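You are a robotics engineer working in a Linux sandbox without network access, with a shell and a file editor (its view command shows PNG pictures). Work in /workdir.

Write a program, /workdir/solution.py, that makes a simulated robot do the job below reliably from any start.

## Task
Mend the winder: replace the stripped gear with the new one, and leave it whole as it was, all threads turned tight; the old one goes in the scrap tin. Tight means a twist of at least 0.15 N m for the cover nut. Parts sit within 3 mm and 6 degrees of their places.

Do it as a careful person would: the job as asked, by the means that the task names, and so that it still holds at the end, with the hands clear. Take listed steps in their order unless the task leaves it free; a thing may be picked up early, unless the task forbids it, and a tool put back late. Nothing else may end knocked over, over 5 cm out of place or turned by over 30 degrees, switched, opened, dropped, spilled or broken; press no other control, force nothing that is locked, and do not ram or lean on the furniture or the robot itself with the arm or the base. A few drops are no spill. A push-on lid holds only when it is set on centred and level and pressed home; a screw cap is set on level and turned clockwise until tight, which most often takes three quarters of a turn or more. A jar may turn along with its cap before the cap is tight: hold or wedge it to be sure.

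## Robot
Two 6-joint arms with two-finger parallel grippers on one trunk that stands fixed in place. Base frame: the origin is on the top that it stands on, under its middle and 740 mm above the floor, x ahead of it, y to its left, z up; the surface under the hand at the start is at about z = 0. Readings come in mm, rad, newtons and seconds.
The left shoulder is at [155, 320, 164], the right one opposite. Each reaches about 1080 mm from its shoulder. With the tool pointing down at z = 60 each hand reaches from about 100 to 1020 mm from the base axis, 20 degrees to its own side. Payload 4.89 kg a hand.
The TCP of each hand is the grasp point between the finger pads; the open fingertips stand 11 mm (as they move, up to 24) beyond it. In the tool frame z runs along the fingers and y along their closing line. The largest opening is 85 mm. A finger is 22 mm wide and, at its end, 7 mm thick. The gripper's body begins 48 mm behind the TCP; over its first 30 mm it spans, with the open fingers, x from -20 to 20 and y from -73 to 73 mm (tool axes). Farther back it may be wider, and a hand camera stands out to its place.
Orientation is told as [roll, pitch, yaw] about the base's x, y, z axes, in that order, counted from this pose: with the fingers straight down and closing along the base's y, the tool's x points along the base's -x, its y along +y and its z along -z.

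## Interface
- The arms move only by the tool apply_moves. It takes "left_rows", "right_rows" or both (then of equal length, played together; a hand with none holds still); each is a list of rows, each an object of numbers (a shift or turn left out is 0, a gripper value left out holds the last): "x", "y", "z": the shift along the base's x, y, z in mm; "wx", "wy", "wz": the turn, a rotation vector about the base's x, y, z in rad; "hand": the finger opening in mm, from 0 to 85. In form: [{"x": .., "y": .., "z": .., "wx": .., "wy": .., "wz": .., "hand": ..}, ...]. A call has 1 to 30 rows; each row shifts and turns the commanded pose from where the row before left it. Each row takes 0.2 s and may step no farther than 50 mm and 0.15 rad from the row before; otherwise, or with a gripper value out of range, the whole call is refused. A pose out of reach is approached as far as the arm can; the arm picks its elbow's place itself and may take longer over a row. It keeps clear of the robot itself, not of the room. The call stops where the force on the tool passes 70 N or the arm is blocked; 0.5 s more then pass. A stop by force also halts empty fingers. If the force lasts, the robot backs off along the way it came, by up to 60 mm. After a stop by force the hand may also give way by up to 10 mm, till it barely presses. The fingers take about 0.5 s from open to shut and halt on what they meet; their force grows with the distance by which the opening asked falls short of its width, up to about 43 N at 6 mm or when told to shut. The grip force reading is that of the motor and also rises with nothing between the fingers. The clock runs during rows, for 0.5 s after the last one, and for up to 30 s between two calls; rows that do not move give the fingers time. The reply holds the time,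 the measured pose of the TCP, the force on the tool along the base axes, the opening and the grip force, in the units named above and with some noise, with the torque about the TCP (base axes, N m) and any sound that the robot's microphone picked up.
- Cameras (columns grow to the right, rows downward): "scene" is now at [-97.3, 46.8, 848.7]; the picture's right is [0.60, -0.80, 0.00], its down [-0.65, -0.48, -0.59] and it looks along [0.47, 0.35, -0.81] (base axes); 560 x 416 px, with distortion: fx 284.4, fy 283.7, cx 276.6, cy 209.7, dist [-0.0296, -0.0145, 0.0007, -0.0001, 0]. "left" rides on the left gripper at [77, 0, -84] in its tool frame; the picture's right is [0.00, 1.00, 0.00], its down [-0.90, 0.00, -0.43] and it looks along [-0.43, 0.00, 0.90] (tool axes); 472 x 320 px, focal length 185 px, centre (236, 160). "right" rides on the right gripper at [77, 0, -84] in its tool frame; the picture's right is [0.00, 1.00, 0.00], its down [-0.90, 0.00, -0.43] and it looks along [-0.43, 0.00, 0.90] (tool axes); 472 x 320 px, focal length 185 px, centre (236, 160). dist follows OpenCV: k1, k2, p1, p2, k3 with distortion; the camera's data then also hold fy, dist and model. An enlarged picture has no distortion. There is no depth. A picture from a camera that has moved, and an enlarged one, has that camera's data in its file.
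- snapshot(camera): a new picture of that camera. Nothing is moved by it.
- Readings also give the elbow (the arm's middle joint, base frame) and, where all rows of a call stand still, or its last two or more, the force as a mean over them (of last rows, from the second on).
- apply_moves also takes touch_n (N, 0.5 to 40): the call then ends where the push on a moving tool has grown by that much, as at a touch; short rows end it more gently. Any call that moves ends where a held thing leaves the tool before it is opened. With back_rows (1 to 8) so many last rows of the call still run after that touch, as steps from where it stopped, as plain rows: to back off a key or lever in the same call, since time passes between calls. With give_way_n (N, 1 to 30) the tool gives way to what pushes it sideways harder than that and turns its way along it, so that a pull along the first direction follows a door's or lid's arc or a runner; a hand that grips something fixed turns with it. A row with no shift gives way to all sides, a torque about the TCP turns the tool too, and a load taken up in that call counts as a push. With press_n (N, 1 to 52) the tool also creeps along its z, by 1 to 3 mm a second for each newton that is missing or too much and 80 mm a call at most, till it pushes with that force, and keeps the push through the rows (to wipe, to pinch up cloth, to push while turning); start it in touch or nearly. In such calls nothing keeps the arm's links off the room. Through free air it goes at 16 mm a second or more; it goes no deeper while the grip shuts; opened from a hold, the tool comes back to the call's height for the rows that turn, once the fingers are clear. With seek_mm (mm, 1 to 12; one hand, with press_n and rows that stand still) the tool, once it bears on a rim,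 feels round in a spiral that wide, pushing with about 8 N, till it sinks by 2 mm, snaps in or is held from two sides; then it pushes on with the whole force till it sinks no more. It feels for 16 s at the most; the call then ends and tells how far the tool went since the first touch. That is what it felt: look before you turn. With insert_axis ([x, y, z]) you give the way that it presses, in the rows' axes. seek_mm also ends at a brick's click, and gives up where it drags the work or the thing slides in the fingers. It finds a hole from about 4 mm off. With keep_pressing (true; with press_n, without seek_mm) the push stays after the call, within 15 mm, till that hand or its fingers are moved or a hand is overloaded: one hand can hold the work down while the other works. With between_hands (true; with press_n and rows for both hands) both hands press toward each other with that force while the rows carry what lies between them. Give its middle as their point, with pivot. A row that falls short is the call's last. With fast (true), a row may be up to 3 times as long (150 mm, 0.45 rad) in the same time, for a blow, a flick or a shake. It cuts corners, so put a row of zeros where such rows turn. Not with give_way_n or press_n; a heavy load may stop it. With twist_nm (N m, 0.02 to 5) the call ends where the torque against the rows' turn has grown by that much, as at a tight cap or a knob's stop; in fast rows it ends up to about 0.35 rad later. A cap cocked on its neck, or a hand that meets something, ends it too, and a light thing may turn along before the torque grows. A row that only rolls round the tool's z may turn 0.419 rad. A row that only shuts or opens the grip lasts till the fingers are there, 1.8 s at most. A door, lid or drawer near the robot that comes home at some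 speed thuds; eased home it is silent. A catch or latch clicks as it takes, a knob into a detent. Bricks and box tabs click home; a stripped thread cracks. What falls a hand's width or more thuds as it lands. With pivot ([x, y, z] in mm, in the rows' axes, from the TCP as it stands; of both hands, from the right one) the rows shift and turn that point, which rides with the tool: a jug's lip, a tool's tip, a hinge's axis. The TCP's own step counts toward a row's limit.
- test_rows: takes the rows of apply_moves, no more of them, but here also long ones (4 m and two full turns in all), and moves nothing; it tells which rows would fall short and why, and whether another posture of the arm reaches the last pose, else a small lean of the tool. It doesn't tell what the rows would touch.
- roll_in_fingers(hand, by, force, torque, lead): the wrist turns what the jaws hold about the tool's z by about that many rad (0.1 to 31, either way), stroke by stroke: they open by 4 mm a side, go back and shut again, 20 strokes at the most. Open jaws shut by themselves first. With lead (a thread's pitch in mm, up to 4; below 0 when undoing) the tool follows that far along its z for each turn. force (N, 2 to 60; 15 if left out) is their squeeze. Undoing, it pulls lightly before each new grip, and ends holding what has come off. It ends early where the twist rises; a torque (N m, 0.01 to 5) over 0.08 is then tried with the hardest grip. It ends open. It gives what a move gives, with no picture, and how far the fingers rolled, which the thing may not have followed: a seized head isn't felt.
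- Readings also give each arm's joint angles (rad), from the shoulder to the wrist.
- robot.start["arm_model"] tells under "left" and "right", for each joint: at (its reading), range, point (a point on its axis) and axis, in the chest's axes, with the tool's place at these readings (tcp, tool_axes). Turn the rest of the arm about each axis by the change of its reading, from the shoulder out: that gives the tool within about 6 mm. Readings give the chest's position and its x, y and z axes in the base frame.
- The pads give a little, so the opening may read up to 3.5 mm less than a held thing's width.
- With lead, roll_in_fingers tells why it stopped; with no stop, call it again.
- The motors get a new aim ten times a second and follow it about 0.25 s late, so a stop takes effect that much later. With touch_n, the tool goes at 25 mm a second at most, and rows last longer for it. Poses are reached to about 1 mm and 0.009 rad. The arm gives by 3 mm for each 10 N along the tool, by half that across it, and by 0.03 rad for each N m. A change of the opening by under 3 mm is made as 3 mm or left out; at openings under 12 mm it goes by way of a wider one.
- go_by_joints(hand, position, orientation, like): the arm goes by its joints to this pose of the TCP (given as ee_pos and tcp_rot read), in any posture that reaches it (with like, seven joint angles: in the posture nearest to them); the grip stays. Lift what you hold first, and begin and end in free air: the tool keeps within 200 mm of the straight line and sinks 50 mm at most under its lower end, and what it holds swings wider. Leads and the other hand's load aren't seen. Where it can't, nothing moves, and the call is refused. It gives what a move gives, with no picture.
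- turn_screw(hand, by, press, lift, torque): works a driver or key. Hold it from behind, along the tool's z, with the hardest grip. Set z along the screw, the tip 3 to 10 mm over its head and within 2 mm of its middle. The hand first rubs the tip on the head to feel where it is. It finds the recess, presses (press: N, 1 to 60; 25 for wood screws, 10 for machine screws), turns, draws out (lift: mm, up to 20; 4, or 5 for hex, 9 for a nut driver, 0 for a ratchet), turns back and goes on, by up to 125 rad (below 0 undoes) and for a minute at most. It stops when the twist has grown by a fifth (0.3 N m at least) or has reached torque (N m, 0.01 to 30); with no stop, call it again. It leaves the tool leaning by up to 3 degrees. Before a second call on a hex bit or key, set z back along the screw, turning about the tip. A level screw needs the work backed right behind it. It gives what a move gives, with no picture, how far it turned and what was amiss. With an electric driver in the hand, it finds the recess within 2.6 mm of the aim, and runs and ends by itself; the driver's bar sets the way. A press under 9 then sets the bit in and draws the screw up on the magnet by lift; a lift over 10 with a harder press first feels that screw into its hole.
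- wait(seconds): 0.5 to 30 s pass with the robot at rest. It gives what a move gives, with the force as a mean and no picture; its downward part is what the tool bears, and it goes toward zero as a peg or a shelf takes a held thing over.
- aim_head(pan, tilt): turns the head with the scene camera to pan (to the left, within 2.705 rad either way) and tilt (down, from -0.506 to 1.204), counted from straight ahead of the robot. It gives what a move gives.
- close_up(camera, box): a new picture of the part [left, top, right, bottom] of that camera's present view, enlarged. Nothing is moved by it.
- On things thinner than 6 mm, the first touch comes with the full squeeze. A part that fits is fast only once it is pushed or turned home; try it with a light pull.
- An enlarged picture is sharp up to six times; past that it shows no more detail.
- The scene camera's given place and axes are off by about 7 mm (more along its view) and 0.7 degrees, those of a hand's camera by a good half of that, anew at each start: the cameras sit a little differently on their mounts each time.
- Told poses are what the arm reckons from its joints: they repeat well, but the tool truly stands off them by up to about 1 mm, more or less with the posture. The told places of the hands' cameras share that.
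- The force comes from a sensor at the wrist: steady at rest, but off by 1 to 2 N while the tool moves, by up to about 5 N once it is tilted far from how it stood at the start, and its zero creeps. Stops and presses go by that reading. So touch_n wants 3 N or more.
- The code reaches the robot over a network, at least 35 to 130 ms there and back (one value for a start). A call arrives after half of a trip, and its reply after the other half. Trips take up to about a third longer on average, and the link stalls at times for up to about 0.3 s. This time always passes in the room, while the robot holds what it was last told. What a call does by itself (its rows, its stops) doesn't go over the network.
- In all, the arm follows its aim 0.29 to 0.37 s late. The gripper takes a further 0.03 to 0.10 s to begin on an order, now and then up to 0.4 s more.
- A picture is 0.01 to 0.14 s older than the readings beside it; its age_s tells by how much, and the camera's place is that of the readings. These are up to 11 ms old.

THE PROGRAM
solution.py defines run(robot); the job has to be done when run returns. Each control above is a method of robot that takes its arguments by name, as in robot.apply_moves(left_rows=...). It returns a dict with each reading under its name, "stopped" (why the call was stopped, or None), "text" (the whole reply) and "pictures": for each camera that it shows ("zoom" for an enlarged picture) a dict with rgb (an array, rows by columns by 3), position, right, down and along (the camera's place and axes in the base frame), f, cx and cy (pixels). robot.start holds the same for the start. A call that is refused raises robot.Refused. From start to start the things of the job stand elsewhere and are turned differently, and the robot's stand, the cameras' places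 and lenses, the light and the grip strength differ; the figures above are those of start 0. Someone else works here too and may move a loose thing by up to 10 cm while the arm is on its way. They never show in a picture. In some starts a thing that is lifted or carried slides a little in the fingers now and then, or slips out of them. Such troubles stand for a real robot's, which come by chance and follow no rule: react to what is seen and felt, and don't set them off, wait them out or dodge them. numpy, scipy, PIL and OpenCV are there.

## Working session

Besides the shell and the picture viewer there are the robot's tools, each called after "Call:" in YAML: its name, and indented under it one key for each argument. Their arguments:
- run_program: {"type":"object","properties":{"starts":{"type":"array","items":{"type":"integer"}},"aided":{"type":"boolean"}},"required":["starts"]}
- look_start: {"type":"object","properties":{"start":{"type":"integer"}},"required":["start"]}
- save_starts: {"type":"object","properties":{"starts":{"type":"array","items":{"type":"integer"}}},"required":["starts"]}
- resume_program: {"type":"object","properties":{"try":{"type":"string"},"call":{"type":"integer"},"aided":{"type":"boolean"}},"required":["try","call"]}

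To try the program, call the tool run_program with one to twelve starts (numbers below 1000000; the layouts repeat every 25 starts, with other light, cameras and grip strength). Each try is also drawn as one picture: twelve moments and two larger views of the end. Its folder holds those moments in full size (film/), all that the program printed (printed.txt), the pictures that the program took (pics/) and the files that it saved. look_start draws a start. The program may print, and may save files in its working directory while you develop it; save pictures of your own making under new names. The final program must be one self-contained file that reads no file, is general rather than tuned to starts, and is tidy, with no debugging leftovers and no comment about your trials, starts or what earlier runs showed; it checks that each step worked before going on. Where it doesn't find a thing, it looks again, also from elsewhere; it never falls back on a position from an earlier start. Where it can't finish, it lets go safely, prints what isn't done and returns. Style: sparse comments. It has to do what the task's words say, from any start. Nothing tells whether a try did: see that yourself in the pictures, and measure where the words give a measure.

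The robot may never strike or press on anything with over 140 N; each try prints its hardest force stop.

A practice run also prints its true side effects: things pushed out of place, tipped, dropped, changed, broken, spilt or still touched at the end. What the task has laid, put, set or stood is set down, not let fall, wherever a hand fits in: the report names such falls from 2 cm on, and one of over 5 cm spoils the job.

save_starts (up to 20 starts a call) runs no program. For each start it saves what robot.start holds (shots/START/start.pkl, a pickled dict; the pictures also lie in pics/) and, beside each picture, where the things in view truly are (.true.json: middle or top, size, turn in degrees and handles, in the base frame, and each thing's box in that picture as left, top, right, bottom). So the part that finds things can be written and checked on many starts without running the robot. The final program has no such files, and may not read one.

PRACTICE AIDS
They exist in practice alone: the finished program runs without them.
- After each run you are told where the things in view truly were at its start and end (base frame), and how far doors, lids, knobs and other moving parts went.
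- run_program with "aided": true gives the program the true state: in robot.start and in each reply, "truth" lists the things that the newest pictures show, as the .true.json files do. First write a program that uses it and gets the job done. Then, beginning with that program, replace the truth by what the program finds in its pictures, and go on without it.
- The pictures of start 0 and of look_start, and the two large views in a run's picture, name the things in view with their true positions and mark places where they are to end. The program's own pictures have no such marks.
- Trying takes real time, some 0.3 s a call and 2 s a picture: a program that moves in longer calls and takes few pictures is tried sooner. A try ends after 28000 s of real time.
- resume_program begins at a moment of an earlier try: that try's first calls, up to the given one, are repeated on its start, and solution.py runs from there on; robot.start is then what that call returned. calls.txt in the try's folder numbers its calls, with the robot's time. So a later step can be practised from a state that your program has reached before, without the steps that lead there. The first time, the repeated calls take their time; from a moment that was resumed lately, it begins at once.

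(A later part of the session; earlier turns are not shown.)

```bash
cd /workdir; cat dev/p5.py
```

```text
# The job

LEAD = PITCH / (2 * math.pi)
THREAD = 6.7
LIGHT_GRIP, FREE_GRIP = 23.0, 34.0
TIGHT = 0.3


class Mender(Bench):
    def grasps(self, part, yaw):
        """(cost, hand pose in the part's frame) for the ways to grip it."""
        turns = np.arange(-5, 7) * math.pi / 6 if part.round else (0.0, math.pi)
        pitches = (0.0,) if part.on is self.winder else (0.0, 0.15, -0.15, 0.3, -0.3, 0.45, -0.45)
        for by in turns:
            for pitch in pitches:
                tips = flat(*part.pinch + UP * 7 * abs(math.sin(pitch)), yaw + by) @ pose(axes=turn((0, pitch, 0)))
                yield (3.0 if part is self.core else 0.3) * abs(by), tips @ flat(-4 * np.sign(pitch), 0, fingertip(part.width))

    def line_up(self, part, yaw, only=False):
        """Brings the open fingers over the part and watches that it is really there; returns the grip's pose."""
        rise = part.height - part.pinch[2] + 12
        for _ in range(5):
            frame = part.frame
            goals = [(cost, frame @ grasp) for cost, grasp in self.grasps(part, yaw) if not (only and cost)]
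            goal = self.approach(goals, rise, part.width + 20, part)
            for _ in range(2):
                if not self.sight(part):
                    self.locate(part)
                    break
                shift = apart(part.frame, frame)
                goal = pose(goal[:3, 3] + (part.frame - frame)[:3, 3], goal[:3, :3]) if part.round else part.frame @ np.linalg.inv(frame) @ goal
                frame = part.frame
                if shift > 8:
                    break
                self.hand.settle(raised(goal, rise))
                self.hand.play([STILL])
            else:
                if shift < 1:
                    return goal
        raise Snag(f"the {part.name} did not stay put")

    def close_on(self, part, goal):
        hand = self.hand
        hand.settle(raised(goal, hand.aim[2, 3] - goal[2, 3]))
        if hand.feel(goal[2, 3] - hand.aim[2, 3], 5):
            raise Snag(f"the fingers met something over the {part.name}")
        hand.settle(goal)
        hand.grip(0)
        if abs(hand.gap - part.width) > 2.5:
            raise Snag(f"the fingers did not get the {part.name}")

    def hold(self, part):
        """Notes that the part now rides in the fingers, which have centred it between them."""
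        part.place(part.frame, self.hand)
        part.local[1, 3] -= put(part.local, part.pinch)[1]
        self.hand.load = part

    def check_hold(self, part):
        """Measures how the part lies in the fingers, for it may have slid."""
        view = self.look(part)
        hand = view.tool @ FLIP
        centre = pose(put(part.local, part.pinch))
        offset = np.linalg.inv(centre) @ part.local
        form = moved(part.held_form, offset)
        spin = 0.3 if part in self.nuts else 0 if part.round else 0.04
        for sink, shifts, bound, least in ((0.1, (0,), 1.0, 0.55), (2.0, (0, 2.5, -2.5, 5, -5), 12.0, 0.45)):
            starts = [hand @ centre @ flat(x, 0, 0, by) for x in shifts for by in ((0, 0.21, -0.21) if part in self.nuts else (0,))]
            tries = [fit(form, start, [view], [3, 0.4, sink, 0.003, 0.02, spin], (2.5, 2, 1.5, 1, 1)) for start in starts]
            frame, share, _ = max(tries, key=lambda t: t[1] - 0.01 * apart(t[0], hand @ centre))
            if share > least and apart(frame, hand @ centre) < bound:
                part.local = np.linalg.inv(hand) @ frame @ offset
                return True
        return False

    def take(self, part):
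        """Gets the part into the fingers, off its seat if it is there, and lifts it."""
        if part.lost:
            self.locate(part)
        seated = self.seated(part)
        yaw = -QUARTER if part is self.core else QUARTER
        if part.round and part is not self.core:
            yaw = (yaw + yaw_of(self.winder.frame) if seated else yaw_of(self.hand.aim)) - yaw_of(part.frame)
        goal = self.line_up(part, yaw, seated and part is self.core)
        if seated and part in self.nuts:
            self.unscrew(part, goal)
        else:
            self.close_on(part, goal)
            if seated and part is self.core:
                self.pull_core()
            else:
                self.hold(part)
        lift = part.seat[2, 3] + part.entry + 10 - part.frame[2, 3] if seated else 20
        if self.hand.feel(max(lift, 1), 8):
            self.let_go()
            raise Snag(f"the {part.name} is stuck")

    def pull_core(self):
        """Pulls the core off while the right hand holds the winder down by the cover's tab."""
        hand, helper = self.hand, self.helper
        grip = np.linalg.inv(hand.frame) @ self.core.frame
        press = self.cover.frame @ pose((0, -4, 27), turn((0.72, 0, 0))) @ flat(0, 0, fingertip(0))
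        back = raised(press, 12) @ flat(0, 0, 90)
        self.approach([(0, back)], opening=0, arm=helper)
        try:
            helper.move([raised(press, 12)], step=30)
            if not helper.feel(-18, 5):
                raise Snag("the right hand did not find the cover's tab")
            helper.play([{"z": -5.0}, STILL], free=False)
            start = hand.frame[2, 3]
            for _ in range(6):
                up, down = [{"z": 2.0}] * 2, [{"z": -1.2}] * 2
                reply = self.robot.apply_moves(left_rows=up, right_rows=down)
                hand.follow(reply, up, False), helper.follow(reply, down, False)
                if "pop" in reply["text"] or (hand.frame[2, 3] > start + 6 and abs(hand.read("force")[2]) < 4):
                    break
                if reply["stopped"]:
                    raise Snag("the core does not come off")
            else:
                raise Snag("the core does not come off")
            self.core.on, self.core.local, hand.load = hand, grip, self.core
        finally:
            if hand.load is None:
                hand.relax()
                hand.grip(self.core.width + 14)
            helper.play([{"z": max(0.0, raised(press, 12)[2, 3] - helper.aim[2, 3])}], free=False)
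            helper.move([back], step=30)
            self.approach([(0, flat(380, -340, SAFE_HEIGHT))], arm=helper)

    def sweep(self, goal):
        """The wrist readings between which the hand can roll at this pose."""
        hand, now = self.hand, self.hand.wrist_at(goal)
        inward = (hand.foot - goal[:2, 3]) / np.linalg.norm(hand.foot - goal[:2, 3])
        goal, ends = pose(goal[:3, 3] + (*inward * 4, 0), goal[:3, :3]), []
        for way in (-1, 1):
            whole = hand.wrist_limit - 0.03 - way * now
            for span in np.arange(whole, 0, -0.25):
                n = math.ceil(span / 0.25)
                if hand.can_reach([goal @ flat(0, 0, 0, way * span * k / n) for k in range(n + 1)]):
                    ends.append(now + way * (span if span == whole else span - 0.1))
                    break
            else:
                ends.append(now)
        if ends[1] - ends[0] < 0.8:
            raise Snag("the wrist has no room to turn the nut")
        return ends

    def roll(self, to, opening=None, lead=0.0, step=0.41, **options):
        """Rolls the wrist to a reading, following the thread by `lead`; returns the angle and whether it was stopped."""
        before = self.hand.wrist
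        n = max(1, math.ceil(abs(to - before) / step))
        rows = [{"wz": float(to - before) / n, "z": float(to - before) / n * lead}] * n
        stopped = self.hand.play([{"hand": opening}] * (opening is not None) + rows, free=not lead, **options)
        return self.hand.wrist - before, stopped

    def unscrew(self, nut, goal):
        hand = self.hand
        low, high = self.sweep(goal)
        self.roll(low)
        self.close_on(nut, pose(goal[:3, 3], turn(UP * yaw_of(hand.aim))))
        stiff = True
        while nut.local[2, 3] < nut.seat[2, 3] + THREAD + 3:
            angle, stopped = self.roll(high, 0 if stiff else LIGHT_GRIP, LEAD)
            if stopped or abs(hand.gap - nut.width) > 3:
                raise Snag("the nut did not turn")
            nut.local = raised(nut.local, angle * LEAD)
            stiff = abs(hand.read("moment")[2]) > 0.12
            if nut.local[2, 3] > nut.seat[2, 3] + THREAD - 2.5:
                grip = np.linalg.inv(hand.frame) @ nut.frame
                if not hand.feel(5, 5, free=False):
                    nut.on, nut.local, hand.load = hand, flat(*grip[:3, 3], math.pi / 10), nut
                    hand.grip(0)
                    return
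            self.roll(low, FREE_GRIP)
        raise Snag("the nut does not come off")

    def let_go(self, on=None):
        hand, part = self.hand, self.hand.load
        part.place(part.frame, on)
        hand.load = None
        hand.grip(part.width + 14)
        hand.lift(part.height - part.pinch[2] + 14)

    def set_down(self, part, goal, floor):
        """Lowers the part from over the goal till it bears, and lets go if that is on the floor."""
        touched = self.hand.feel(goal[2, 3] - self.hand.aim[2, 3] - 8)
        if not touched or abs(put(part.frame, part.points)[:, 2].min() - floor) > 6:
            raise Snag(f"the {part.name} did not come to stand")
        self.let_go()
        part.place(flat(*part.frame[:2, 3], floor, yaw_of(part.frame)))

    def parking(self, part):
        """Free places on the table for the part, near the hand and well within its reach."""
        steps = np.arange(-400, 401, 20.0)
        spots = np.stack(np.meshgrid(steps, steps), -1).reshape(-1, 2) + self.winder.frame[:2, 3]
        things = np.vstack([put(other.frame, other.points) for other in self.known(part)] + [self.table.points])
        tall = things[things[:, 2] > 60]
        gap, tall_gap = (cKDTree(points[:, :2]).query(spots)[0] - part.radius for points in (things, tall))
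        reach = np.linalg.norm(spots - self.hand.foot, axis=1)
        usable = (self.table.room_at(spots) > part.radius + 10) & (gap > 25) & (reach > 290) & (reach < 640) & (spots[:, 0] > 130)
        cost = np.linalg.norm(spots - self.hand.aim[:2, 3], axis=1) / 100 + np.maximum(0, 50 - gap) / 15 + np.maximum(0, 80 - tall_gap) / 30
        if part is self.core:
            cost += np.maximum(0, 90 - gap) / 30
        order = [i for i in np.argsort(cost) if usable[i]]
        return [(cost[i], spots[i]) for i in order[:12] + order[12:100:8]]

    def park(self, part):
        self.check_hold(part)
        loose = np.linalg.inv(part.local)
        goals = [(cost + 0.3 * abs(by), flat(*spot, 0, yaw_of(part.frame) + by) @ loose)
                 for cost, spot in self.parking(part) for by in np.arange(-3, 4) * math.pi / 4]
        self.set_down(part, self.approach(goals, 14), 0.0)
        if not self.sight(part):
            self.locate(part)

    def clear_away(self, part):
        if part.lost:
            self.locate(part)
        if part.on is not None:
            if self.hand.load is not part:
                self.take(part)
            self.park(part)

    def in_tin(self, part):
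        x, y, _ = put(np.linalg.inv(self.tin.frame), part.frame[:3, 3])
        return abs(x) < 40 and abs(y) < 30

    def scrap(self):
        gear, hand = self.old, self.hand
        if hand.load is not gear:
            self.take(gear)
        self.check_hold(gear)
        for _ in range(4):
            tin, goals = self.tin.frame, []
            out = (tin[:2, 3] - hand.foot) / np.linalg.norm(tin[:2, 3] - hand.foot)
            for lean in (0.0, 0.15, 0.3, 0.45):
                for by in np.arange(-3, 5) * math.pi / 4:
                    axes = turn((-out[1] * lean, out[0] * lean, 0)) @ turn(UP * (yaw_of(gear.frame) + by))
                    at = pose((*tin[:2, 3] + out * 8 * (lean > 0), 4 - (gear.points @ axes[2]).min()), axes)
                    goals.append((0.0, at @ np.linalg.inv(gear.local)))
            goal = self.approach(goals, 36)
            if all(self.sight(self.tin) and hand.play([STILL] * 2) is False for _ in range(2)):
                if apart(tin, self.tin.frame) < 6:
                    break
            else:
                self.locate(self.tin)
        else:
            raise Snag("the tin did not stay put")
        self.set_down(gear, goal, 4.0)
        gear.place(gear.frame, self.tin)
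        if not self.sight(gear):
            self.locate(gear)
        if not self.in_tin(gear):
            raise Snag("the stripped gear is not in the tin")

    def offer(self, part, goal, bearing, slack):
        """Lowers the held part onto its pin till it bears at `bearing` over its seat; each miss rules a spot out."""
        hand, height = self.hand, part.entry + 4
        steps = np.arange(-4, 4.1, 0.25)
        across = np.stack(np.meshgrid(steps, steps, 0.0), -1)[:, :, 0]
        spots, chance = put(goal, across), (1 + (across[..., 0] / 1.6) ** 2 + (across[..., 1] / 1.1) ** 2) ** -3
        for tries in range(14):
            spot = spots.reshape(-1, 3)[np.argmax(cv2.GaussianBlur(chance, (0, 0), 2))]
            hand.move([pose(spot + UP * height, goal[:3, :3])])
            touched = hand.feel(bearing - height - 6, free=False)
            height = hand.frame[2, 3] - goal[2, 3]
            if not touched:
                break
            if height < bearing + slack + 0.25 * tries:
                return
            chance *= 1 - 0.9 * np.exp(-np.sum((spots - hand.frame[:3, 3])[..., :2] ** 2, -1) / 0.6)
            hand.play([{"z": 2.0}], free=False)
            height += 3
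        raise Snag(f"the {part.name} did not go onto its place")

    def bring(self, part):
        """Holds the part over its seat and measures both; returns the hand's pose that would seat it."""
        hand, winder = self.hand, self.winder
        if hand.load is not part:
            self.take(part)
        if tilt_of(part.local) > 0.1:
            self.park(part)
            self.take(part)
        for _ in range(4):
            turns = np.arange(-5, 7) * math.pi / 6 if part.round else [0.0]
            seats = [part.seat @ flat(0, 0, 0, by if part is self.core or not part.round else by + QUARTER + yaw_of(part.local)) for by in turns]
            goals = [winder.frame @ seat @ np.linalg.inv(part.local) for seat in seats]
            costs = np.abs(turns) * (6.0 if part is self.core else 0.5)
            goal = self.approach(zip(costs, goals), part.entry + 10)
            seat, before = next(seat for seat, other in zip(seats, goals) if other is goal), winder.frame
            if not self.sight(winder):
                self.locate(winder)
            elif apart(before, winder.frame) < 5:
                self.check_hold(part)
                return winder.frame @ seat @ np.linalg.inv(part.local)
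        raise Snag("the winder did not stay put")

    def lay_in(self, part):
        self.offer(part, self.bring(part), 0.0, 3.0)
        self.let_go(self.winder)
        self.confirm(part)

    def confirm(self, part):
        part.local = part.seat @ flat(0, 0, 0, yaw_of(part.local) * part.round)
        if not self.sight(part) or apart(part.local, part.seat) > 2.5:
            part.lost = True
            raise Snag(f"the {part.name} is not on its seat")

    def screw_on(self, nut):
        hand = self.hand
        goal = self.bring(nut)
        low, high = self.sweep(raised(goal, 0))
        axis = flat(*put(goal, nut.local[:3, 3]))

        def turned(frame, by):
            return axis @ flat(0, 0, by * LEAD, by) @ np.linalg.inv(axis) @ frame

        angle, _ = self.roll(high)
        self.offer(nut, raised(turned(goal, angle), -angle * LEAD), THREAD, 1.2)
        hand.play([{"z": -1.5}], free=False)
        span = min(high - low, 3.5)
        hand.play(rows_along([turned(hand.aim, -span * t) for t in np.linspace(0, 1, 26)]), free=False)
        if not hand.feel(4, 5, free=False):
            raise Snag("the nut did not catch its thread")
        nut.place(nut.frame, self.winder)
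        hand.load, total = None, span
        while total < THREAD / LEAD + 12:
            hand.grip(FREE_GRIP)
            hand.settle(pose((*axis[:2, 3], hand.aim[2, 3]), turn(UP * yaw_of(hand.aim))))
            self.roll(high)
            angle, stopped = self.roll(low, LIGHT_GRIP, LEAD, twist_nm=0.2)
            total -= angle
            if stopped or hand.read("moment")[2] > 0.15:
                break
        self.tighten(low, high)
        hand.grip(FREE_GRIP + 6)
        hand.lift(30)
        if total < THREAD / LEAD - 8:
            nut.local = raised(nut.seat, THREAD - total * LEAD)
            raise Snag("the nut jammed before it was down")
        self.confirm(nut)

    def tighten(self, low, high):
        hand = self.hand
        for _ in range(4):
            self.roll(min(high, max(hand.wrist, low + 2.0)), FREE_GRIP)
            zero = hand.read("moment")[2]
            hand.grip(0)
            while hand.wrist > low + 0.1:
                twist = hand.read("moment")[2] - zero
                if twist >= TIGHT:
                    return
                by = -0.06 if twist > 0.12 else -0.14
                hand.play([{"wz": by, "z": by * LEAD}, STILL, STILL], free=False)
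        raise Snag("the nut does not get tight")

    def press_home(self, force):
        """Pushes down by steps, giving way sideways, till something snaps in."""
        hand = self.hand
        for _ in range(9):
            fx, fy, fz = hand.read("force")
            if fz > force or "snap" in hand.reply["text"]:
                break
            hand.play([{"x": 0.1 * fx, "y": 0.1 * fy, "z": -2.5}, STILL], free=False)
        snapped = "snap" in hand.reply["text"]
        hand.relax()
        return snapped

    def push_core_on(self):
        hand, core = self.hand, self.core
        self.offer(core, self.bring(core), 1.0, 5.0)
        snapped = self.press_home(34)
        self.let_go(self.winder)
        self.confirm(core)
        if not snapped:
            hand.move([pose(core.frame[:3, 3] + UP * (core.height + 34), turn(UP * yaw_of(hand.aim)))], 16)
            snapped = hand.feel(-16) and self.press_home(55)
            hand.lift(20)
        if not snapped:
            raise Snag("the core did not snap in")

    def inspect(self):
        self.look_down_on(self.cover.frame[:3, 3], 190, QUARTER)
        for part in (self.cover, *self.nuts, self.core):
            self.confirm(part)

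    def regroup(self, snag):
        """Gets the hand free after a step went wrong."""
        hand = self.hand
        if isinstance(snag, Slip):
            part, hand.load = hand.load, None
            part.place(part.frame)
            part.lost = True
        elif hand.load is None:
            hand.grip(min(85.0, max(hand.gap + 10, 40.0)))
        hand.aim = hand.frame
        hand.feel(min(40.0, max(1.0, SAFE_HEIGHT - hand.aim[2, 3])), 10)

    def attempt(self, step, *args):
        for left in range(5, -1, -1):
            try:
                return step(*args)
            except Snag as snag:
                print(f"Setback: {snag}.")
                if not left:
                    raise
                self.regroup(snag)

    def steps(self):
        far, near = self.nuts
        return [("look over the bench", self.survey), ("take the core off", self.clear_away, self.core),
                ("take the first nut off", self.clear_away, far), ("take the second nut off", self.clear_away, near),
                ("take the cover off", self.clear_away, self.cover), ("put the old gear in the tin", self.scrap),
                ("fit the new gear", self.lay_in, self.new), ("put the cover on", self.lay_in, self.cover),
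                ("tighten the first nut", self.screw_on, near), ("tighten the second nut", self.screw_on, far),
                ("push the core on", self.push_core_on), ("check the winder", self.inspect)]


def run(robot):
    mender = Mender(robot)
    steps = mender.steps()
    try:
        mender.rest_helper()
        while steps:
            mender.attempt(*steps[0][1:])
            steps.pop(0)
        mender.hand.lift(100)
        print("The winder is mended.")
    except Snag as snag:
        print(f"Stopped, because {snag}. Not done: " + "; ".join(step[0] for step in steps) + ".")
```

```bash
cd /workdir; cat dev/tail.py dev/build.py dev/lv.py dev/pm.py
```

```text
import pickle, time, traceback
np.set_printoptions(precision=2,suppress=True,linewidth=220)
LOG=open('log.txt','w'); ST=dict(truth=None,clock=0,n=0,calls=0,tests=0,t0=time.time())
def log(*a): print('%6.1f c%d'%(ST['clock'],ST['calls']),*a,file=LOG,flush=True)
class Proxy:
    def __init__(s,r): s._r=r
    def __getattr__(s,k):
        f=getattr(s._r,k)
        if k in('start','Refused'): return f
        def g(**kw):
            r=f(**kw); ST['calls']+=1; ST['clock']=r.get('clock',ST['clock'])
            if r.get('truth') is not None and k in('snapshot','close_up'): ST['truth']=r['truth']
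            if k in('snapshot','close_up'): ST['pic']=r['pictures']['zoom' if k=='close_up' else kw['camera']]
            if k=='test_rows':
                ST['tests']+=1
                if 'every row is in reach' not in r['text']: log('      test',r['text'][:130].replace('\n',' '))
            if k=='apply_moves':
                sd='left' if 'left_rows' in kw else 'right'; rows=kw[sd+'_rows']
                ex=[l[:150] for l in r['text'].split('\n') if not l.startswith(('left_','right_','clock','chest','head pan','left joints','right joints','stopped in'))]
                log('      mv',sd[0],len(rows),{a:b for a,b in kw.items() if 'rows' not in a} or '','p',r[sd+'_ee_pos'],r[sd+'_tcp_rot'],'F',r[sd+'_force'],'Mz',r[sd+'_moment'][2],'g',r[sd+'_finger_gap'],(r['stopped'] or '')[10:75],ex or '')
            return r
        return g
NAMES={'winder':('ball winder',(0,-14.5,55.5)),'scrap tin':('scrap tin',(0,0,12)),'stripped gear':('stripped gear',(0,0,11)),'new gear':('gear',(0,0,11)),'cover':('gear cover',(0,17.4,11.5)),'nut':('cover nut',(0,0,10)),'core':('winding core',(0,0,39))}
def err(part):
    if part.local is None: return ''
    n,o=NAMES[part.name]; c=put(part.frame,o); out='at %s y%.0f t%.0f'%(part.frame[:3,3].round(1),np.degrees(yaw_of(part.frame)),np.degrees(tilt_of(part.frame)))
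    ts=[t for t in ST['truth'] or [] if t['name']==n and 'centre' in t]
    if ts:
        t=min(ts,key=lambda t:np.linalg.norm(t['centre']-c)); out+=' ERR %s true y%.0f t%.0f'%((c-t['centre']).round(1),t['yaw']+90,t['tilt'])
    return out
_fit=fit; FITS=[]
def fit(*a,**k):
    r=_fit(*a,**k); FITS.append((round(float(r[1]),2),round(float(r[2]),2))); return r
def wrap(cls,name,depth):
    f=getattr(cls,name)
    def g(self,*a,**k):
        part=next((x for x in a if isinstance(x,Part)),None); del FITS[:]
        if depth<2: log('  '*depth+'>',name,part.name if part else '')
        before=part.local.copy() if name=='check_hold' else None
        r=f(self,*a,**k)
        log('  '*depth+'<',name,part.name if part else '',r if isinstance(r,(bool,np.bool_,list)) else '',err(part) if part else '',sorted(FITS)[::-1][:3] if depth==2 else '',
            '' if before is None else 'd %s %s'%((part.local-before)[:3,3],np.degrees(Rotation.from_matrix(part.local[:3,:3]@before[:3,:3].T).as_rotvec()).round(1)))
        return r
    setattr(cls,name,g)
for n in('take','park','line_up','close_on','bring','offer','locate','pull_core','unscrew','tighten','sweep','regroup'): wrap(Mender,n,1)
for n in('sight','find','check_hold'): wrap(Mender,n,2)
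_look=Mender.look
def look(self,part=None):
    v=_look(self,part); ST['n']+=1
    pickle.dump(dict(pic=ST['pic'],tool=v.tool,gap=v.gap,gain=self.gain,mount=self.mount.copy(),truth=ST['truth'],part=part and self.parts.index(part),held=self.hand.load and self.parts.index(self.hand.load),
        frames=[None if p.local is None or p.lost else p.frame for p in self.parts]),open('v%03d_%s.pkl'%(ST['n'],part.name.split()[0] if part else 'all'),'wb'))
    log('    view',ST['n']); return v
Mender.look=look
def state(m):
    return dict(mount=m.mount,gain=m.gain,table=m.table and m.table.__dict__,eye=m.eye,load=m.hand.load and m.parts.index(m.hand.load),parts=[(None if p.on is None else 'hand' if p.on is m.hand else m.parts.index(p.on),p.local,p.lost) for p in m.parts])
def restore(m,s):
    m.mount[:]=s['mount']; m.gain=s['gain']; m.eye=s['eye']; m.table=Table.__new__(Table); m.table.__dict__=s['table']; m.hand.load=s['load'] and m.parts[s['load']]
    for p,(on,l,lost) in zip(m.parts,s['parts']): p.on=None if on is None else m.hand if on=='hand' else m.parts[on]; p.local=l; p.lost=lost
_att=Mender.attempt; _steps=Mender.steps
def attempt(self,step,*a):
    k=ST['step']=ST.get('step',OPT.get('first',0)-1)+1
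    pickle.dump(state(self),open('state%d.pkl'%k,'wb'))
    log('STEP',k,step.__name__,'real %.0f'%(time.time()-ST['t0'])); r=_att(self,step,*a)
    if step.__name__=='survey':
        log('mount',np.degrees(self.mount[:3]),self.mount[3:],'gain',self.gain,FITS[-1:]); [log('   ',p.name,err(p)) for p in(self.winder,self.new,self.tin)]
    return r
Mender.attempt=attempt
def steps(self):
    if 'STATE' in globals(): restore(self,pickle.loads(STATE))
    return _steps(self)[OPT.get('first',0):OPT.get('last',99)]
Mender.steps=steps
_rg=Mender.regroup
def regroup(self,snag): log('SNAG',snag); return _rg(self,snag)
Mender.regroup=regroup
_run=run
def run(robot):
    ST['truth']=robot.start.get('truth')
    if 'left' not in robot.start.get('pictures',{}): robot.start['pictures']=robot.snapshot(camera='left')['pictures']
    try: _run(Proxy(robot))
    except Exception: traceback.print_exc(limit=-4); print(traceback.format_exc()[-900:])
    print('t',ST['clock'],'real %.0f'%(time.time()-ST['t0']),'tests',ST['tests'],'views',ST['n'])
import sys
src=''.join(open(f'/workdir/dev/p{i}.py').read() for i in range(1,6))
open('/workdir/dev/sol.py','w').write(src)
if len(sys.argv)>1:
    src+='\nOPT=dict(%s)\n'%(','.join(sys.argv[2:]))+open('/workdir/dev/'+sys.argv[1]).read()
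open('/workdir/solution.py','w').write(src)
compile(src,'solution.py','exec'); print(len(src.splitlines()),'lines')
from dv import *; import sol as M; from sol import *; import time
class R: pass
def mender(s=0):
    r=R(); r.start=pickle.load(open(f'/workdir/shots/0/start.pkl','rb')); return Mender(r)
def views(run,ids=None,mount=None):
    out=[]
    for f,d in load(run+'/v*'):
        n=int(f.split('/')[-1][1:4])
        if ids is None or n in ids:
            v=View(d['pic'],d['mount'] if mount is None else mount,d['tool'],d['gap'],d['gain']); v.d=d; v.n=n; v.p=d; v.tag=run[4:].replace('start','')+':'+f.split('/')[-1][1:-4]; out.append(v)
    return out
def bgr(v): return np.clip(v.rgb,0,255).astype(np.uint8)[:,:,::-1]
def drawv(v,items,reach=1.2,others=(),mask=False):
    r=v.rgb; v.rgb=np.clip(r,0,255); im=draw(M,v,items,reach,mask,others); v.rgb=r; return im
def state(run,k): return pickle.load(open(f'/workdir/runs/{run}/state{k}.pkl','rb'))
import sys,cv2,numpy as np,glob,pickle
def load(pat): return [(f,pickle.load(open(f,'rb'))) for f in sorted(glob.glob('/workdir/runs/'+pat+'.pkl'))]
def sheet(ims,cols=3,scale=1,out='/workdir/pics/a.png'):
    o=[]
    for n,im in ims:
        im=cv2.resize(im,(int(472*scale),int(320*scale)),interpolation=cv2.INTER_AREA).copy()
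        cv2.putText(im,n,(3,14),0,.45,(0,255,255),1); o.append(im)
    while len(o)%cols: o.append(np.zeros_like(o[0]))
    cv2.imwrite(out,np.vstack([np.hstack(o[i:i+cols]) for i in range(0,len(o),cols)]))
def name(f): return f.split('/')[-2].split('_')[1][5:]+':'+f.split('/')[-1][1:-4]
if __name__=='__main__':
    d=sys.argv[1]; fs=[]
    for t in sys.argv[2].split(','): fs+=load(d+'/v*_'+t)
    sheet([(name(f),p['rgb'][:,:,::-1]) for f,p in fs],int(sys.argv[3]) if len(sys.argv)>3 else 3,float(sys.argv[4]) if len(sys.argv)>4 else 1,*sys.argv[5:6])
```

```bash
cd /workdir/runs; L=016_start46/log.txt; n=$(grep -n "STEP 6" $L | cut -d: -f1); tail -n +$n $L | grep -v "view\|  test" | cut -c1-210 | head -70
```

```text
 238.8 c159 STEP 6 lay_in real 1035
 238.8 c159   > bring new gear
 238.8 c159   > take new gear
 238.8 c159   > line_up new gear
 242.9 c161       mv l 16  p [105.8, 29.4, 59.4] [-0.002, 0.002, 1.554] F [0.3, 0.6, 0.8] Mz 0.0 g 39.2  
 242.9 c162     < sight new gear True at [105.8  27.3  -0. ] y-0 t0 ERR [ 0.8  0.3 -0. ] true y189 t0 [(0.93, 0.94)] 
 244.1 c163       mv l 2  p [105.9, 27.1, 57.7] [-0.002, 0.002, 1.555] F [-0.5, 0.9, 0.4] Mz 0.02 g 39.2  
 244.9 c164       mv l 1  p [105.9, 27.1, 57.7] [-0.002, 0.002, 1.555] F [-0.5, 0.8, 0.1] Mz 0.02 g 39.2  
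 244.9 c165     < sight new gear True at [105.7  27.4  -0. ] y-0 t0 ERR [ 0.7  0.4 -0. ] true y189 t0 [(0.85, 0.91)] 
 245.9 c166       mv l 1  p [105.9, 27.1, 57.7] [-0.002, 0.002, 1.555] F [-0.5, 1.0, 0.3] Mz 0.02 g 39.2  
 245.9 c166   < line_up new gear  at [105.7  27.4  -0. ] y-0 t0 ERR [ 0.7  0.4 -0. ] true y189 t0  
 245.9 c166   > close_on new gear
 247.9 c167       mv l 6 {'touch_n': 5} p [105.9, 26.9, 37.1] [-0.002, 0.002, 1.555] F [-0.1, 1.3, 0.8] Mz 0.02 g 39.2  
 249.0 c168       mv l 1  p [105.9, 26.9, 37.2] [-0.002, 0.002, 1.555] F [-0.2, 0.9, 0.9] Mz 0.02 g 19.6  
 249.0 c168   < close_on new gear  at [105.7  27.4  -0. ] y-0 t0 ERR [ 0.7  0.4 -0. ] true y189 t0  
 250.7 c169       mv l 5 {'touch_n': 8} p [105.7, 27.2, 56.9] [-0.002, 0.002, 1.555] F [-0.4, 0.6, -0.5] Mz -0.02 g 19.6  
 250.7 c169   < take new gear  at [105.8  27.7  19.7] y-0 t0 ERR [ 0.8  0.7 19.7] true y189 t0  
 253.3 c171       mv l 9  p [310.8, 150.7, 87.2] [0.0, 0.005, 1.564] F [-0.1, 0.5, 0.2] Mz 0.02 g 19.6  
 253.3 c172     < sight winder True at [311.  150.3  -0. ] y-1 t0 ERR [ 0.8 -0.2  0.5] true y0 t0 [(0.95, 0.44)] 
 253.3 c173     < check_hold new gear True at [310.7 151.   50. ] y1 t0 ERR [-0.3  0.1 -0. ] true y186 t0 [(0.7, 0.78)] d [-0.12  0.08 -0.  ] [-0.   0.2  0. ]
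 253.3 c173   < bring new gear  at [310.7 151.   50. ] y1 t0 ERR [-0.3  0.1 -0. ] true y186 t0  
 253.3 c173   > offer new gear
 254.6 c174       mv l 2  p [311.1, 150.0, 81.5] [-0.005, -0.007, 1.564] F [-0.2, 0.4, -0.1] Mz 0.03 g 19.6  
 255.9 c175       mv l 8 {'touch_n': 4.0} p [310.2, 150.0, 74.8] [0.0, -0.005, 1.564] F [-2.8, -0.5, -1.2] Mz -0.01 g 19.6  row 4 (left hand): the force on the tool changed by as much as w 
 257.0 c176       mv l 1  p [311.6, 149.4, 77.6] [-0.005, -0.007, 1.564] F [-0.5, 0.6, -0.7] Mz 0.0 g 0.0  row 1 (left hand): the held thing left the tool; the commanded p 
 257.0 c176 SNAG the new gear left the fingers
 257.0 c176   > regroup 
 259.7 c177       mv l 10 {'touch_n': 10} p [311.3, 149.4, 118.0] [-0.003, -0.007, 1.564] F [-0.5, 0.7, -0.2] Mz -0.02 g 0.0  
 259.7 c177   < regroup     
 259.7 c177   > bring new gear
 259.7 c177   > take new gear
 259.7 c177   > locate new gear
 261.0 c179       mv l 3  p [312.1, 191.3, 170.3] [0.002, 0.002, 1.564] F [-0.5, 0.3, -0.3] Mz 0.02 g 85.1  
 261.0 c180     < find new gear False at [311.7 150.1  40.4] y1 t0 ERR [ 1.7 -0.9 20.4] true y178 t0 [(0.33, 0.78), (0.22, 1.0), (0.18, 1.0)] 
 262.6 c182       mv l 3  p [311.6, 181.6, 240.0] [0.0, 0.002, 1.571] F [-0.2, 0.2, -0.5] Mz 0.02 g 85.1  
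 262.6 c183     < find new gear False at [311.7 150.1  40.4] y1 t0 ERR [ 1.7 -0.9 20.4] true y178 t0 [(0.39, 0.94), (0.27, 0.93), (0.25, 0.97)] 
 268.2 c185       mv l 23  p [312.4, 117.9, 239.8] [0.0, 0.0, -1.571] F [-0.2, 1.4, 0.6] Mz 0.02 g 85.1  
 268.2 c186     < find new gear False at [311.7 150.1  40.4] y1 t0 ERR [ 1.7 -0.9 20.4] true y178 t0 [(0.27, 0.99), (0.21, 0.99), (0.2, 0.91)] 
 272.2 c187       mv l 15  p [299.8, 199.5, 339.8] [-0.003, 0.002, 0.003] F [0.0, 0.5, 0.0] Mz 0.02 g 85.1  
 272.2 c188     < find new gear False at [311.7 150.1  40.4] y1 t0 ERR [ 1.7 -0.9 20.4] true y178 t0 [(0.41, 0.89), (0.38, 0.91), (0.37, 0.76)] 
 275.8 c189       mv l 13  p [260.1, 59.6, 340.1] [-0.002, -0.005, 1.568] F [0.4, 0.8, 0.0] Mz 0.02 g 85.1  
 275.8 c190     < find new gear False at [311.7 150.1  40.4] y1 t0 ERR [ 1.7 -0.9 20.4] true y178 t0 [(0.35, 0.96), (0.35, 0.92), (0.29, 0.89)] 
 279.2 c191       mv l 12  p [340.5, 0.3, 340.3] [0.002, -0.002, 0.0] F [-0.6, 0.7, -0.1] Mz 0.0 g 85.1  
 279.2 c192     < find new gear False at [311.7 150.1  40.4] y1 t0 ERR [ 1.7 -0.9 20.4] true y178 t0 [(0.42, 0.86), (0.41, 1.0), (0.41, 1.0)] 
 282.1 c193       mv l 10  p [399.7, 420.2, 339.9] [-0.004, 0.004, 0.002] F [-0.5, 0.2, 0.0] Mz 0.01 g 85.1  
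 282.1 c194     < find new gear False at [311.7 150.1  40.4] y1 t0 ERR [ 1.7 -0.9 20.4] true y178 t0 [(0.46, 0.88), (0.43, 0.88), (0.23, 0.88)] 
 285.7 c195       mv l 13  p [330.0, 300.7, 340.0] [0.0, 0.002, -1.571] F [-0.4, 1.0, 0.1] Mz 0.02 g 85.1  
 285.7 c196     < find new gear False at [311.7 150.1  40.4] y1 t0 ERR [ 1.7 -0.9 20.4] true y178 t0 [(0.4, 0.89), (0.35, 0.89), (0.31, 0.87)] 
 285.7 c196 SNAG the new gear was not found
 285.7 c196   > regroup 
 286.9 c197       mv l 1  p [330.0, 300.8, 339.9] [0.0, 0.002, -1.571] F [-0.1, 1.1, 0.3] Mz 0.01 g 85.1  
 287.8 c198       mv l 1 {'touch_n': 10} p [329.9, 300.7, 340.8] [0.0, 0.002, -1.571] F [-0.5, 1.1, 0.0] Mz 0.02 g 85.1  
 287.8 c198   < regroup     
 287.8 c198   > bring new gear
 287.8 c198   > take new gear
 287.8 c198   > locate new gear
 289.9 c200       mv l 7  p [311.5, 108.5, 170.3] [0.0, 0.004, -1.571] F [0.1, 1.2, 0.4] Mz 0.0 g 85.1  
 289.9 c201     < find new gear False at [311.7 150.1  40.4] y1 t0 ERR [ 1.7 -0.9 20.4] true y178 t0 [(0.24, 1.0), (0.22, 0.86), (0.2, 1.0)] 
 295.6 c203       mv l 23  p [311.7, 180.6, 240.4] [-0.004, -0.003, 1.565] F [-0.4, 0.5, -0.4] Mz 0.0 g 85.1  
 295.6 c204     < find new gear False at [311.7 150.1  40.4] y1 t0 ERR [ 1.7 -0.9 20.4] true y178 t0 [(0.4, 0.94), (0.25, 0.94), (0.24, 0.99)] 
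 301.3 c206       mv l 23  p [312.2, 119.4, 240.4] [0.002, -0.002, -1.569] F [-0.2, 1.2, -0.3] Mz 0.01 g 85.1  
 301.3 c207     < find new gear False at [311.7 150.1  40.4] y1 t0 ERR [ 1.7 -0.9 20.4] true y178 t0 [(0.3, 0.91), (0.28, 1.0), (0.19, 1.0)] 
 305.2 c208       mv l 15  p [299.9, 200.7, 339.9] [-0.002, 0.0, 0.002] F [0.3, 0.4, 0.3] Mz 0.01 g 85.1  
 305.2 c209     < find new gear False at [311.7 150.1  40.4] y1 t0 ERR [ 1.7 -0.9 20.4] true y178 t0 [(0.39, 0.89), (0.36, 0.92), (0.34, 0.76)] 
 308.8 c210       mv l 13  p [260.0, 59.8, 340.0] [0.002, -0.004, 1.574] F [0.5, 1.0, 0.0] Mz 0.02 g 85.1  
 308.8 c211     < find new gear False at [311.7 150.1  40.4] y1 t0 ERR [ 1.7 -0.9 20.4] true y178 t0 [(0.37, 0.93), (0.28, 0.89), (0.21, 0.9)] 
 312.2 c212       mv l 12  p [340.4, 0.3, 340.7] [0.002, 0.0, 0.002] F [-0.4, 1.0, 0.0] Mz 0.02 g 85.1  
 312.2 c213     < find new gear False at [311.7 150.1  40.4] y1 t0 ERR [ 1.7 -0.9 20.4] true y178 t0 [(0.44, 0.89), (0.41, 1.0), (0.37, 1.0)] 
 315.2 c214       mv l 10  p [399.6, 420.7, 340.1] [0.0, 0.002, 0.003] F [0.0, 0.2, 0.3] Mz 0.02 g 85.1  
 315.2 c215     < find new gear False at [311.7 150.1  40.4] y1 t0 ERR [ 1.7 -0.9 20.4] true y178 t0 [(0.39, 0.92), (0.38, 0.88), (0.36, 0.89)] 
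```

```bash
cd /workdir/runs; for s in 47 33; do L=016_start$s/log.txt; n=$(grep -n "left the fingers" $L | head -1 | cut -d: -f1); echo "== $s"; sed -n "$((n-12)),$((n+6))p" $L | grep -v "view\|  test" | cut -c1-250; done; cat 016_start47/printed.txt | head; ls 016_start47 | grep -v "^v" 
```

```text
== 47
 207.9 c129       mv l 1  p [309.2, 193.3, 102.5] [-0.003, 0.002, 1.574] F [-1.1, 0.8, 0.2] Mz 0.02 g 32.0  
 207.9 c129   < line_up cover  at [309.4 199.7  43. ] y0 t0 ERR [-0.7 -0.9  0.5] true y0 t1  
 207.9 c129   > close_on cover
 210.0 c130       mv l 7 {'touch_n': 5} p [309.7, 192.8, 76.7] [-0.002, 0.002, 1.574] F [-1.0, 0.2, -0.2] Mz 0.02 g 32.0  
 211.3 c131       mv l 1  p [309.7, 192.7, 76.8] [-0.003, 0.002, 1.574] F [-1.2, 0.5, 0.9] Mz 0.03 g 12.0  
 211.3 c131   < close_on cover  at [309.4 199.7  43. ] y0 t0 ERR [-0.7 -0.9  0.5] true y0 t1  
 213.8 c132       mv l 9 {'touch_n': 8} p [309.6, 193.2, 109.2] [-0.002, 0.002, 1.574] F [-0.4, 0.3, -0.6] Mz -0.01 g 12.0  
 213.8 c132   < take cover  at [309.6 200.2  75.4] y0 t0 ERR [-0.4 -0.4 32.9] true y0 t1  
 213.8 c132   > park cover
 213.8 c133     < check_hold cover True at [309.7 199.9  75.2] y0 t1 ERR [ 0.6 -0.5 -0.7] true y0 t1 [(0.96, 0.79)] d [-0.28 -0.08 -0.17] [-0.   1.2 -0. ]
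 215.9 c135       mv l 11  p [309.7, 55.4, 121.6] [0.0, -0.009, 1.576] F [-0.1, 0.5, 0.0] Mz 0.0 g 0.0  row 5 (left hand): the held thing left the tool; the commanded p 
 215.9 c135 SNAG the cover left the fingers
 215.9 c135   > regroup 
 218.6 c136       mv l 10 {'touch_n': 10} p [309.5, 55.7, 161.3] [0.0, -0.009, 1.574] F [0.1, -0.1, -0.4] Mz -0.01 g 0.0  
 218.6 c136   < regroup     
 218.6 c136   > locate cover
 220.0 c138       mv l 3  p [309.2, 103.9, 169.5] [-0.004, 0.004, 1.574] F [-0.6, 0.0, 0.2] Mz 0.01 g 85.3  
== 33
 253.8 c167     < sight new gear True at [275.6  18.2  -0. ] y0 t0 ERR [-1.4  0.2 -0. ] true y-19 t0 [(0.99, 0.93)] 
 254.8 c168       mv l 1  p [276.1, 17.8, 59.0] [0.0, 0.002, 1.573] F [-0.6, 0.7, 0.3] Mz 0.04 g 39.1  
 254.8 c168   < line_up new gear  at [275.6  18.2  -0. ] y0 t0 ERR [-1.4  0.2 -0. ] true y-19 t0  
 254.8 c168   > close_on new gear
 256.7 c169       mv l 6 {'touch_n': 5} p [276.4, 17.5, 36.7] [0.0, 0.0, 1.573] F [-0.5, 0.7, 0.1] Mz 0.02 g 39.1  
 257.8 c170       mv l 2  p [275.7, 18.7, 37.8] [0.0, 0.002, 1.573] F [-0.1, 0.4, 0.0] Mz 0.05 g 39.1  
 258.9 c171       mv l 1  p [275.7, 18.7, 37.9] [0.0, 0.002, 1.573] F [-0.5, 0.5, 0.3] Mz 0.03 g 20.0  
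 258.9 c171   < close_on new gear  at [275.6  18.2  -0. ] y0 t0 ERR [-1.4  0.2 -0. ] true y-19 t0  
 260.6 c172       mv l 5 {'touch_n': 8} p [275.7, 18.7, 57.5] [0.0, 0.002, 1.573] F [-0.3, -0.2, -0.9] Mz 0.01 g 20.0  
 260.6 c172   < take new gear  at [275.7  18.2  19.6] y0 t0 ERR [-1.3  0.2 19.6] true y-19 t0  
 262.1 c174       mv l 9  p [281.5, 61.8, 123.3] [0.0, 0.005, 1.573] F [-1.1, 0.1, -0.1] Mz 0.02 g 0.0  row 4 (left hand): the held thing left the tool; the commanded p 
 262.1 c174 SNAG the new gear left the fingers
 262.1 c174   > regroup 
 264.8 c175       mv l 10 {'touch_n': 10} p [281.2, 62.0, 163.3] [0.0, 0.005, 1.573] F [-0.5, 0.1, -0.7] Mz 0.02 g 0.0  
 264.8 c175   < regroup     
 264.8 c175   > bring new gear
 264.8 c175   > take new gear
 264.8 c175   > locate new gear
Setback: the cover left the fingers.
Setback: the cover was not found.
Setback: the cover was not found.
Setback: the cover was not found.
Setback: the cover was not found.
Setback: the cover was not found.
Stopped, because the cover was not found. Not done: take the cover off; put the old gear in the tin; fit the new gear; put the cover on; tighten the first nut; tighten the second nut; push the core on; check the winder.
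t 392.0 real 1470 tests 32 views 71
calls.txt
film
film.png
log.txt
pics
printed.txt
solution.py
state0.pkl
state1.pkl
state2.pkl
state3.pkl
state4.pkl
```

```bash
cd /workdir/runs; for s in 25 26 27 32 33 35 38 39 44 46 47 49; do echo "== $s"; grep "check_hold\|SNAG" 016_start$s/log.txt | sed 's/ at .*ERR/ ERR/' | cut -c1-150 | grep -v "was not found" | awk '{$1="";$3="";$4=""}1' | awk -v s=$s '{ if (s==32||s==33||s==35||s==38||s==44) print }'; done
```

```text
== 25
== 26
== 27
== 32
 c40   core True ERR [-0.7 -0.5 -0.5] true y0 t1 [(0.7, 0.51)] d [0.67 0.19 0. ] [ 0. 0.1 -0. ]
 c76   nut True ERR [ 0.5 -0.7 1.7] true y195 t0 [(0.71, 0.57), (0.7, 0.58), (0.7, 0.57)] d [-0.71 -0.11 2.59] [ -0. -0. -17
 c148   nut True ERR [ 0.4 0.6 -0. ] true y100 t0 [(0.75, 0.54), (0.73, 0.54), (0.72, 0.54)] d [0.83 0.3 0. ] [-0.1 -0.4 -1. ]
 c166   cover True ERR [ 0.1 0.2 -0.6] true y0 t1 [(0.97, 0.78)] d [-0.42 0.21 -0.09] [ 0. 0.8 -0.4]
 c184   stripped gear True ERR [ 0. -0.7 1.6] true y0 t0 [(0.58, 0.79), (0.52, 0.79), (0.48, 0.79)] d [-0.91 0.23 1.24] [-0.
 c208   new gear True ERR [-0.8 0.6 -0.8] true y231 t0 [(0.56, 0.78)] d [0.06 0.17 0. ] [-0. 0. 0.]
 c250   new gear did not go onto its place
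 c255   new gear True ERR [-0.5 0.2 -0.6] true y231 t0 [(0.56, 0.78)] d [0.07 0.03 0. ] [-0. -0. 0.]
 c289   cover True ERR [-0.8 -0.5 0.3] true y-1 t0 [(0.97, 0.78)] d [-0.05 0.13 0.07] [ 0. -0.3 -0.5]
 c308   nut True ERR [-0.6 0.4 -0.6] true y55 t0 [(0.78, 0.56), (0.78, 0.56), (0.77, 0.56)] d [0.08 0.09 0.01] [-0.1 -0.7 0.4]
 c399   nut True ERR [-0.4 0. -0.3] true y148 t0 [(0.79, 0.54), (0.77, 0.54), (0.76, 0.54)] d [0.29 0.24 0. ] [ 0.1 -0.7 -0.8]
 c453   core True ERR [ 0.1 -0.1 -0.6] true y0 t0 [(0.68, 0.52)] d [0.35 0.14 0. ] [0. 0.1 0. ]
== 33
 c39   core True ERR [-0.3 -0.2 0.6] true y-4 t0 [(0.76, 0.5)] d [-0.61 -0.29 0. ] [-0. 0.2 0. ]
 c76   nut True ERR [ 0.4 -0.2 0.3] true y187 t0 [(0.78, 0.57), (0.77, 0.57), (0.77, 0.57)] d [-0.09 -0.39 -0.01] [ -0.1 -0.4 -
 c113   nut True ERR [-0.2 -0.1 -0.2] true y192 t0 [(0.65, 0.57), (0.62, 0.56), (0.62, 0.56)] d [-0.4 -0.28 -0.01] [ -0. -0.
 c132   cover True ERR [-0.7 -0.3 -0.3] true y0 t1 [(1.0, 0.74)] d [-0.2 0.01 -0.13] [0. 1. 0.]
 c152   stripped gear True ERR [-0.4 -1.7 1.5] true y0 t0 [(0.6, 0.78), (0.56, 0.78), (0.54, 0.79)] d [-1.01 -0.06 1.29] [ 0. -
 c174   new gear left the fingers
 c193   new gear True ERR [-0.9 -0.8 0.2] true y-34 t0 [(0.61, 0.79)] d [-0.15 -0.1 0. ] [ 0. -0. -0.]
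 c212   cover True ERR [-0.2 -0.7 -0.3] true y0 t0 [(0.95, 0.75)] d [-0.41 0.03 -0.13] [-0. 0.8 0.1]
 c231   nut True ERR [-0.4 -0.3 0.6] true y141 t0 [(0.76, 0.54), (0.76, 0.54), (0.75, 0.54)] d [-0.76 -0.09 0. ] [ 0. -0.4 0
 c284   nut True ERR [-0. -0.7 0. ] true y130 t0 [(0.74, 0.56), (0.73, 0.56), (0.73, 0.56)] d [-0.03 -0.01 0. ] [-0. -0.3 -0
 c332   core False ERR [-0.1 -0.7 9. ] true y-5 t0 [(0.38, 0.5), (0.36, 0.52), (0.36, 0.52)] d [0. 0. 0.] [0. 0. 0.]
 c374   core did not go onto its place
 c379   core False ERR [-0.6 -0.4 8.6] true y-5 t0 [(0.38, 0.5), (0.38, 0.5), (0.38, 0.5)] d [0. 0. 0.] [0. 0. 0.]
 c421   core did not go onto its place
 c426   core False ERR [-0.6 -0.4 8.8] true y-6 t1 [(0.33, 0.5), (0.32, 0.52), (0.32, 0.52)] d [0. 0. 0.] [0. 0. 0.]
 c468   core did not go onto its place
 c473   core True ERR [0.2 2.1 3.1] true y-7 t1 [(0.62, 0.52), (0.36, 0.52), (0.34, 0.52)] d [-1.31 0.15 -5.56] [ 0. -1.4 0. ]
== 35
 c40   core True ERR [-0.2 -0.1 -0.1] true y0 t0 [(0.74, 0.51)] d [0.45 0.65 0. ] [ 0.1 0. -0. ]
 c77   nut True ERR [ 1.4 -0.1 -0.1] true y196 t0 [(0.69, 0.56), (0.66, 0.56), (0.65, 0.56)] d [-0.75 0.06 -0. ] [ 0. -0.1 19.
 c149   nut True ERR [ 4. -1.5 3.4] true y102 t0 [(0.73, 0.49), (0.7, 0.54), (0.69, 0.54)] d [-4.49 0.45 3.32] [ 0.1 0.2 -
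 c168   cover True ERR [ 0.5 -0.6 -0.4] true y0 t1 [(0.96, 0.79), (0.96, 0.79), (0.94, 0.79)] d [-1.44 0.12 -0.74] [ 0. 1.2 -0
 c186   stripped gear True ERR [-0.1 -0.5 -0.1] true y0 t0 [(0.59, 0.79)] d [-0.77 0.18 0. ] [-0. -0.1 0. ]
 c210   new gear True ERR [-0.2 -1.2 0.1] true y-84 t0 [(0.6, 0.8)] d [-0.96 0.18 -0. ] [-0. -0.1 0. ]
 c231   cover True ERR [ 0.2 -0.1 -0.9] true y-1 t0 [(0.96, 0.79), (0.96, 0.79), (0.8, 0.79)] d [-0.79 0.15 -0.99] [ 0. 0.1 -0
 c250   nut True ERR [ 0.2 -0.6 -0.4] true y56 t0 [(0.78, 0.56), (0.77, 0.56), (0.76, 0.56)] d [-1.06 -0.12 -0.75] [ 0. -0.4 0.
 c349   nut True ERR [ 0. -1.6 0.5] true y147 t0 [(0.82, 0.51), (0.8, 0.53), (0.8, 0.53)] d [-2.07 0.32 0.58] [-0. 0.3 0.
 c408   core True ERR [0.4 0.5 0.6] true y-2 t0 [(0.78, 0.54)] d [-0. 0.14 -0. ] [ 0. 0.1 -0. ]
== 38
 c40   core True ERR [-0.3 -0.1 0.2] true y0 t0 [(0.77, 0.52)] d [0.38 0.23 0. ] [ 0. 0. -0.]
 c77   nut True ERR [-0.5 0.5 -0.2] true y196 t0 [(0.8, 0.58), (0.8, 0.58), (0.79, 0.59)] d [-0.5 0.12 -0. ] [ 0.1 -0.3 25.9]
 c115   nut True ERR [-0.6 0.5 -0.6] true y191 t0 [(0.8, 0.56), (0.79, 0.57), (0.79, 0.57)] d [ 0.19 0.35 -0. ] [ 0.1 -0.3 27.
 c133   cover True ERR [-0.7 -0.3 0.1] true y0 t1 [(0.95, 0.79)] d [-1.06 0.18 -0.19] [ 0. 1.3 -0.5]
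 c151   stripped gear True ERR [-0.3 -1.2 0.8] true y0 t0 [(0.61, 0.8), (0.56, 0.79), (0.54, 0.79)] d [-1.73 0.2 1.06] [-0.
 c175   new gear True ERR [-0.9 -1.6 1.7] true y105 t0 [(0.75, 0.8), (0.67, 0.8), (0.58, 0.8)] d [-1.96 0.2 1.27] [-0. 0. 0
 c217   new gear did not go onto its place
 c222   new gear True ERR [-0.6 -0.5 0.9] true y106 t2 [(0.69, 0.79)] d [0.42 0.04 0. ] [-0. 0. 0.]
 c264   new gear did not go onto its place
 c269   new gear True ERR [0.2 0.2 0.5] true y107 t5 [(0.59, 0.79)] d [ 0.28 0.02 -0. ] [-0. 0.1 0. ]
 c311   new gear did not go onto its place
 c316   new gear True ERR [-0.1 -0.8 0.8] true y107 t1 [(0.64, 0.8)] d [-0.2 -0.03 0. ] [ 0. -0. 0.]
 c350   cover True ERR [-0.4 -0. -0.5] true y0 t0 [(0.96, 0.79), (0.96, 0.79), (0.96, 0.79)] d [-1.22 0.23 -0.37] [ 0. -0.1 -0
 c369   nut True ERR [-1.2 -0.8 1.2] true y146 t0 [(0.84, 0.51), (0.82, 0.53), (0.82, 0.53)] d [-2.4 0.33 1.04] [ 0. 0.1 -0
 c423   nut True ERR [-0.2 -0.6 -0.4] true y199 t1 [(0.8, 0.56), (0.8, 0.56), (0.79, 0.57)] d [-0.94 0.23 0. ] [-0. -0.3 -0.1
 c470   core True ERR [-0.5 0.5 -0. ] true y0 t0 [(0.79, 0.52)] d [-0.25 0.16 -0. ] [ 0. 0.1 -0. ]
== 39
== 44
 c44   core True ERR [ 0.3 -0.5 0.8] true y0 t1 [(0.82, 0.43), (0.82, 0.43), (0.82, 0.43)] d [ 0.94 -0.05 0.55] [-0. -0.1 -0.
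 c81   nut True ERR [ 1.4 -0.8 1.7] true y196 t0 [(0.74, 0.57), (0.73, 0.56), (0.72, 0.58)] d [-1.16 -0. 2.16] [ -0. -0. -10
 c118   nut True ERR [0.7 0. 0.9] true y164 t0 [(0.69, 0.52), (0.68, 0.53), (0.67, 0.56)] d [ 0.19 -0. 1.33] [ 0. -0.1 0.1]
 c136   cover True ERR [ 0.4 -0.3 -0.4] true y0 t1 [(0.98, 0.74)] d [ 0.41 0.15 -0.02] [0. 0.4 0.3]
 c139   cover did not come to stand
 c141   cover True ERR [-0.2 -0.5 0.7] true y0 t5 [(0.8, 0.76)] d [-1.57 0.11 -0.59] [0. 4.8 0.1]
 c159   stripped gear True ERR [ 0.5 -1.3 1.1] true y0 t0 [(0.62, 0.79), (0.56, 0.79), (0.52, 0.79)] d [-0.69 0.07 1.6 ] [-0.
 c183   new gear True ERR [ 0.2 -0.3 0.4] true y-79 t0 [(0.65, 0.79)] d [0.48 0.09 0. ] [-0. 0.1 0. ]
 c226   cover True ERR [-0.3 0.1 -0.9] true y0 t0 [(0.98, 0.76)] d [0.12 0.1 0.05] [ 0. -0.3 -0.1]
 c268   cover did not go onto its place
 c273   cover True ERR [-0.3 -0.3 0.4] true y0 t0 [(0.98, 0.76)] d [ 0.31 -0.01 0.09] [ 0. -0.5 -0.1]
 c293   nut True ERR [-0.4 0.1 0.2] true y118 t0 [(0.82, 0.55), (0.8, 0.55), (0.8, 0.55)] d [0.68 0.1 0.01] [ 0.1 -0.8 -0.1]
 c342   nut True ERR [ 0.4 -0. -0.8] true y209 t1 [(0.77, 0.57), (0.76, 0.57), (0.74, 0.57)] d [ 0.7 -0.02 0.01] [-0.1 -0.8 1
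 c397   core True ERR [ 0. -0.4 -0.6] true y0 t0 [(0.8, 0.46)] d [0.82 0.1 0. ] [ 0. -0. -0.]
== 46
== 47
== 49
```

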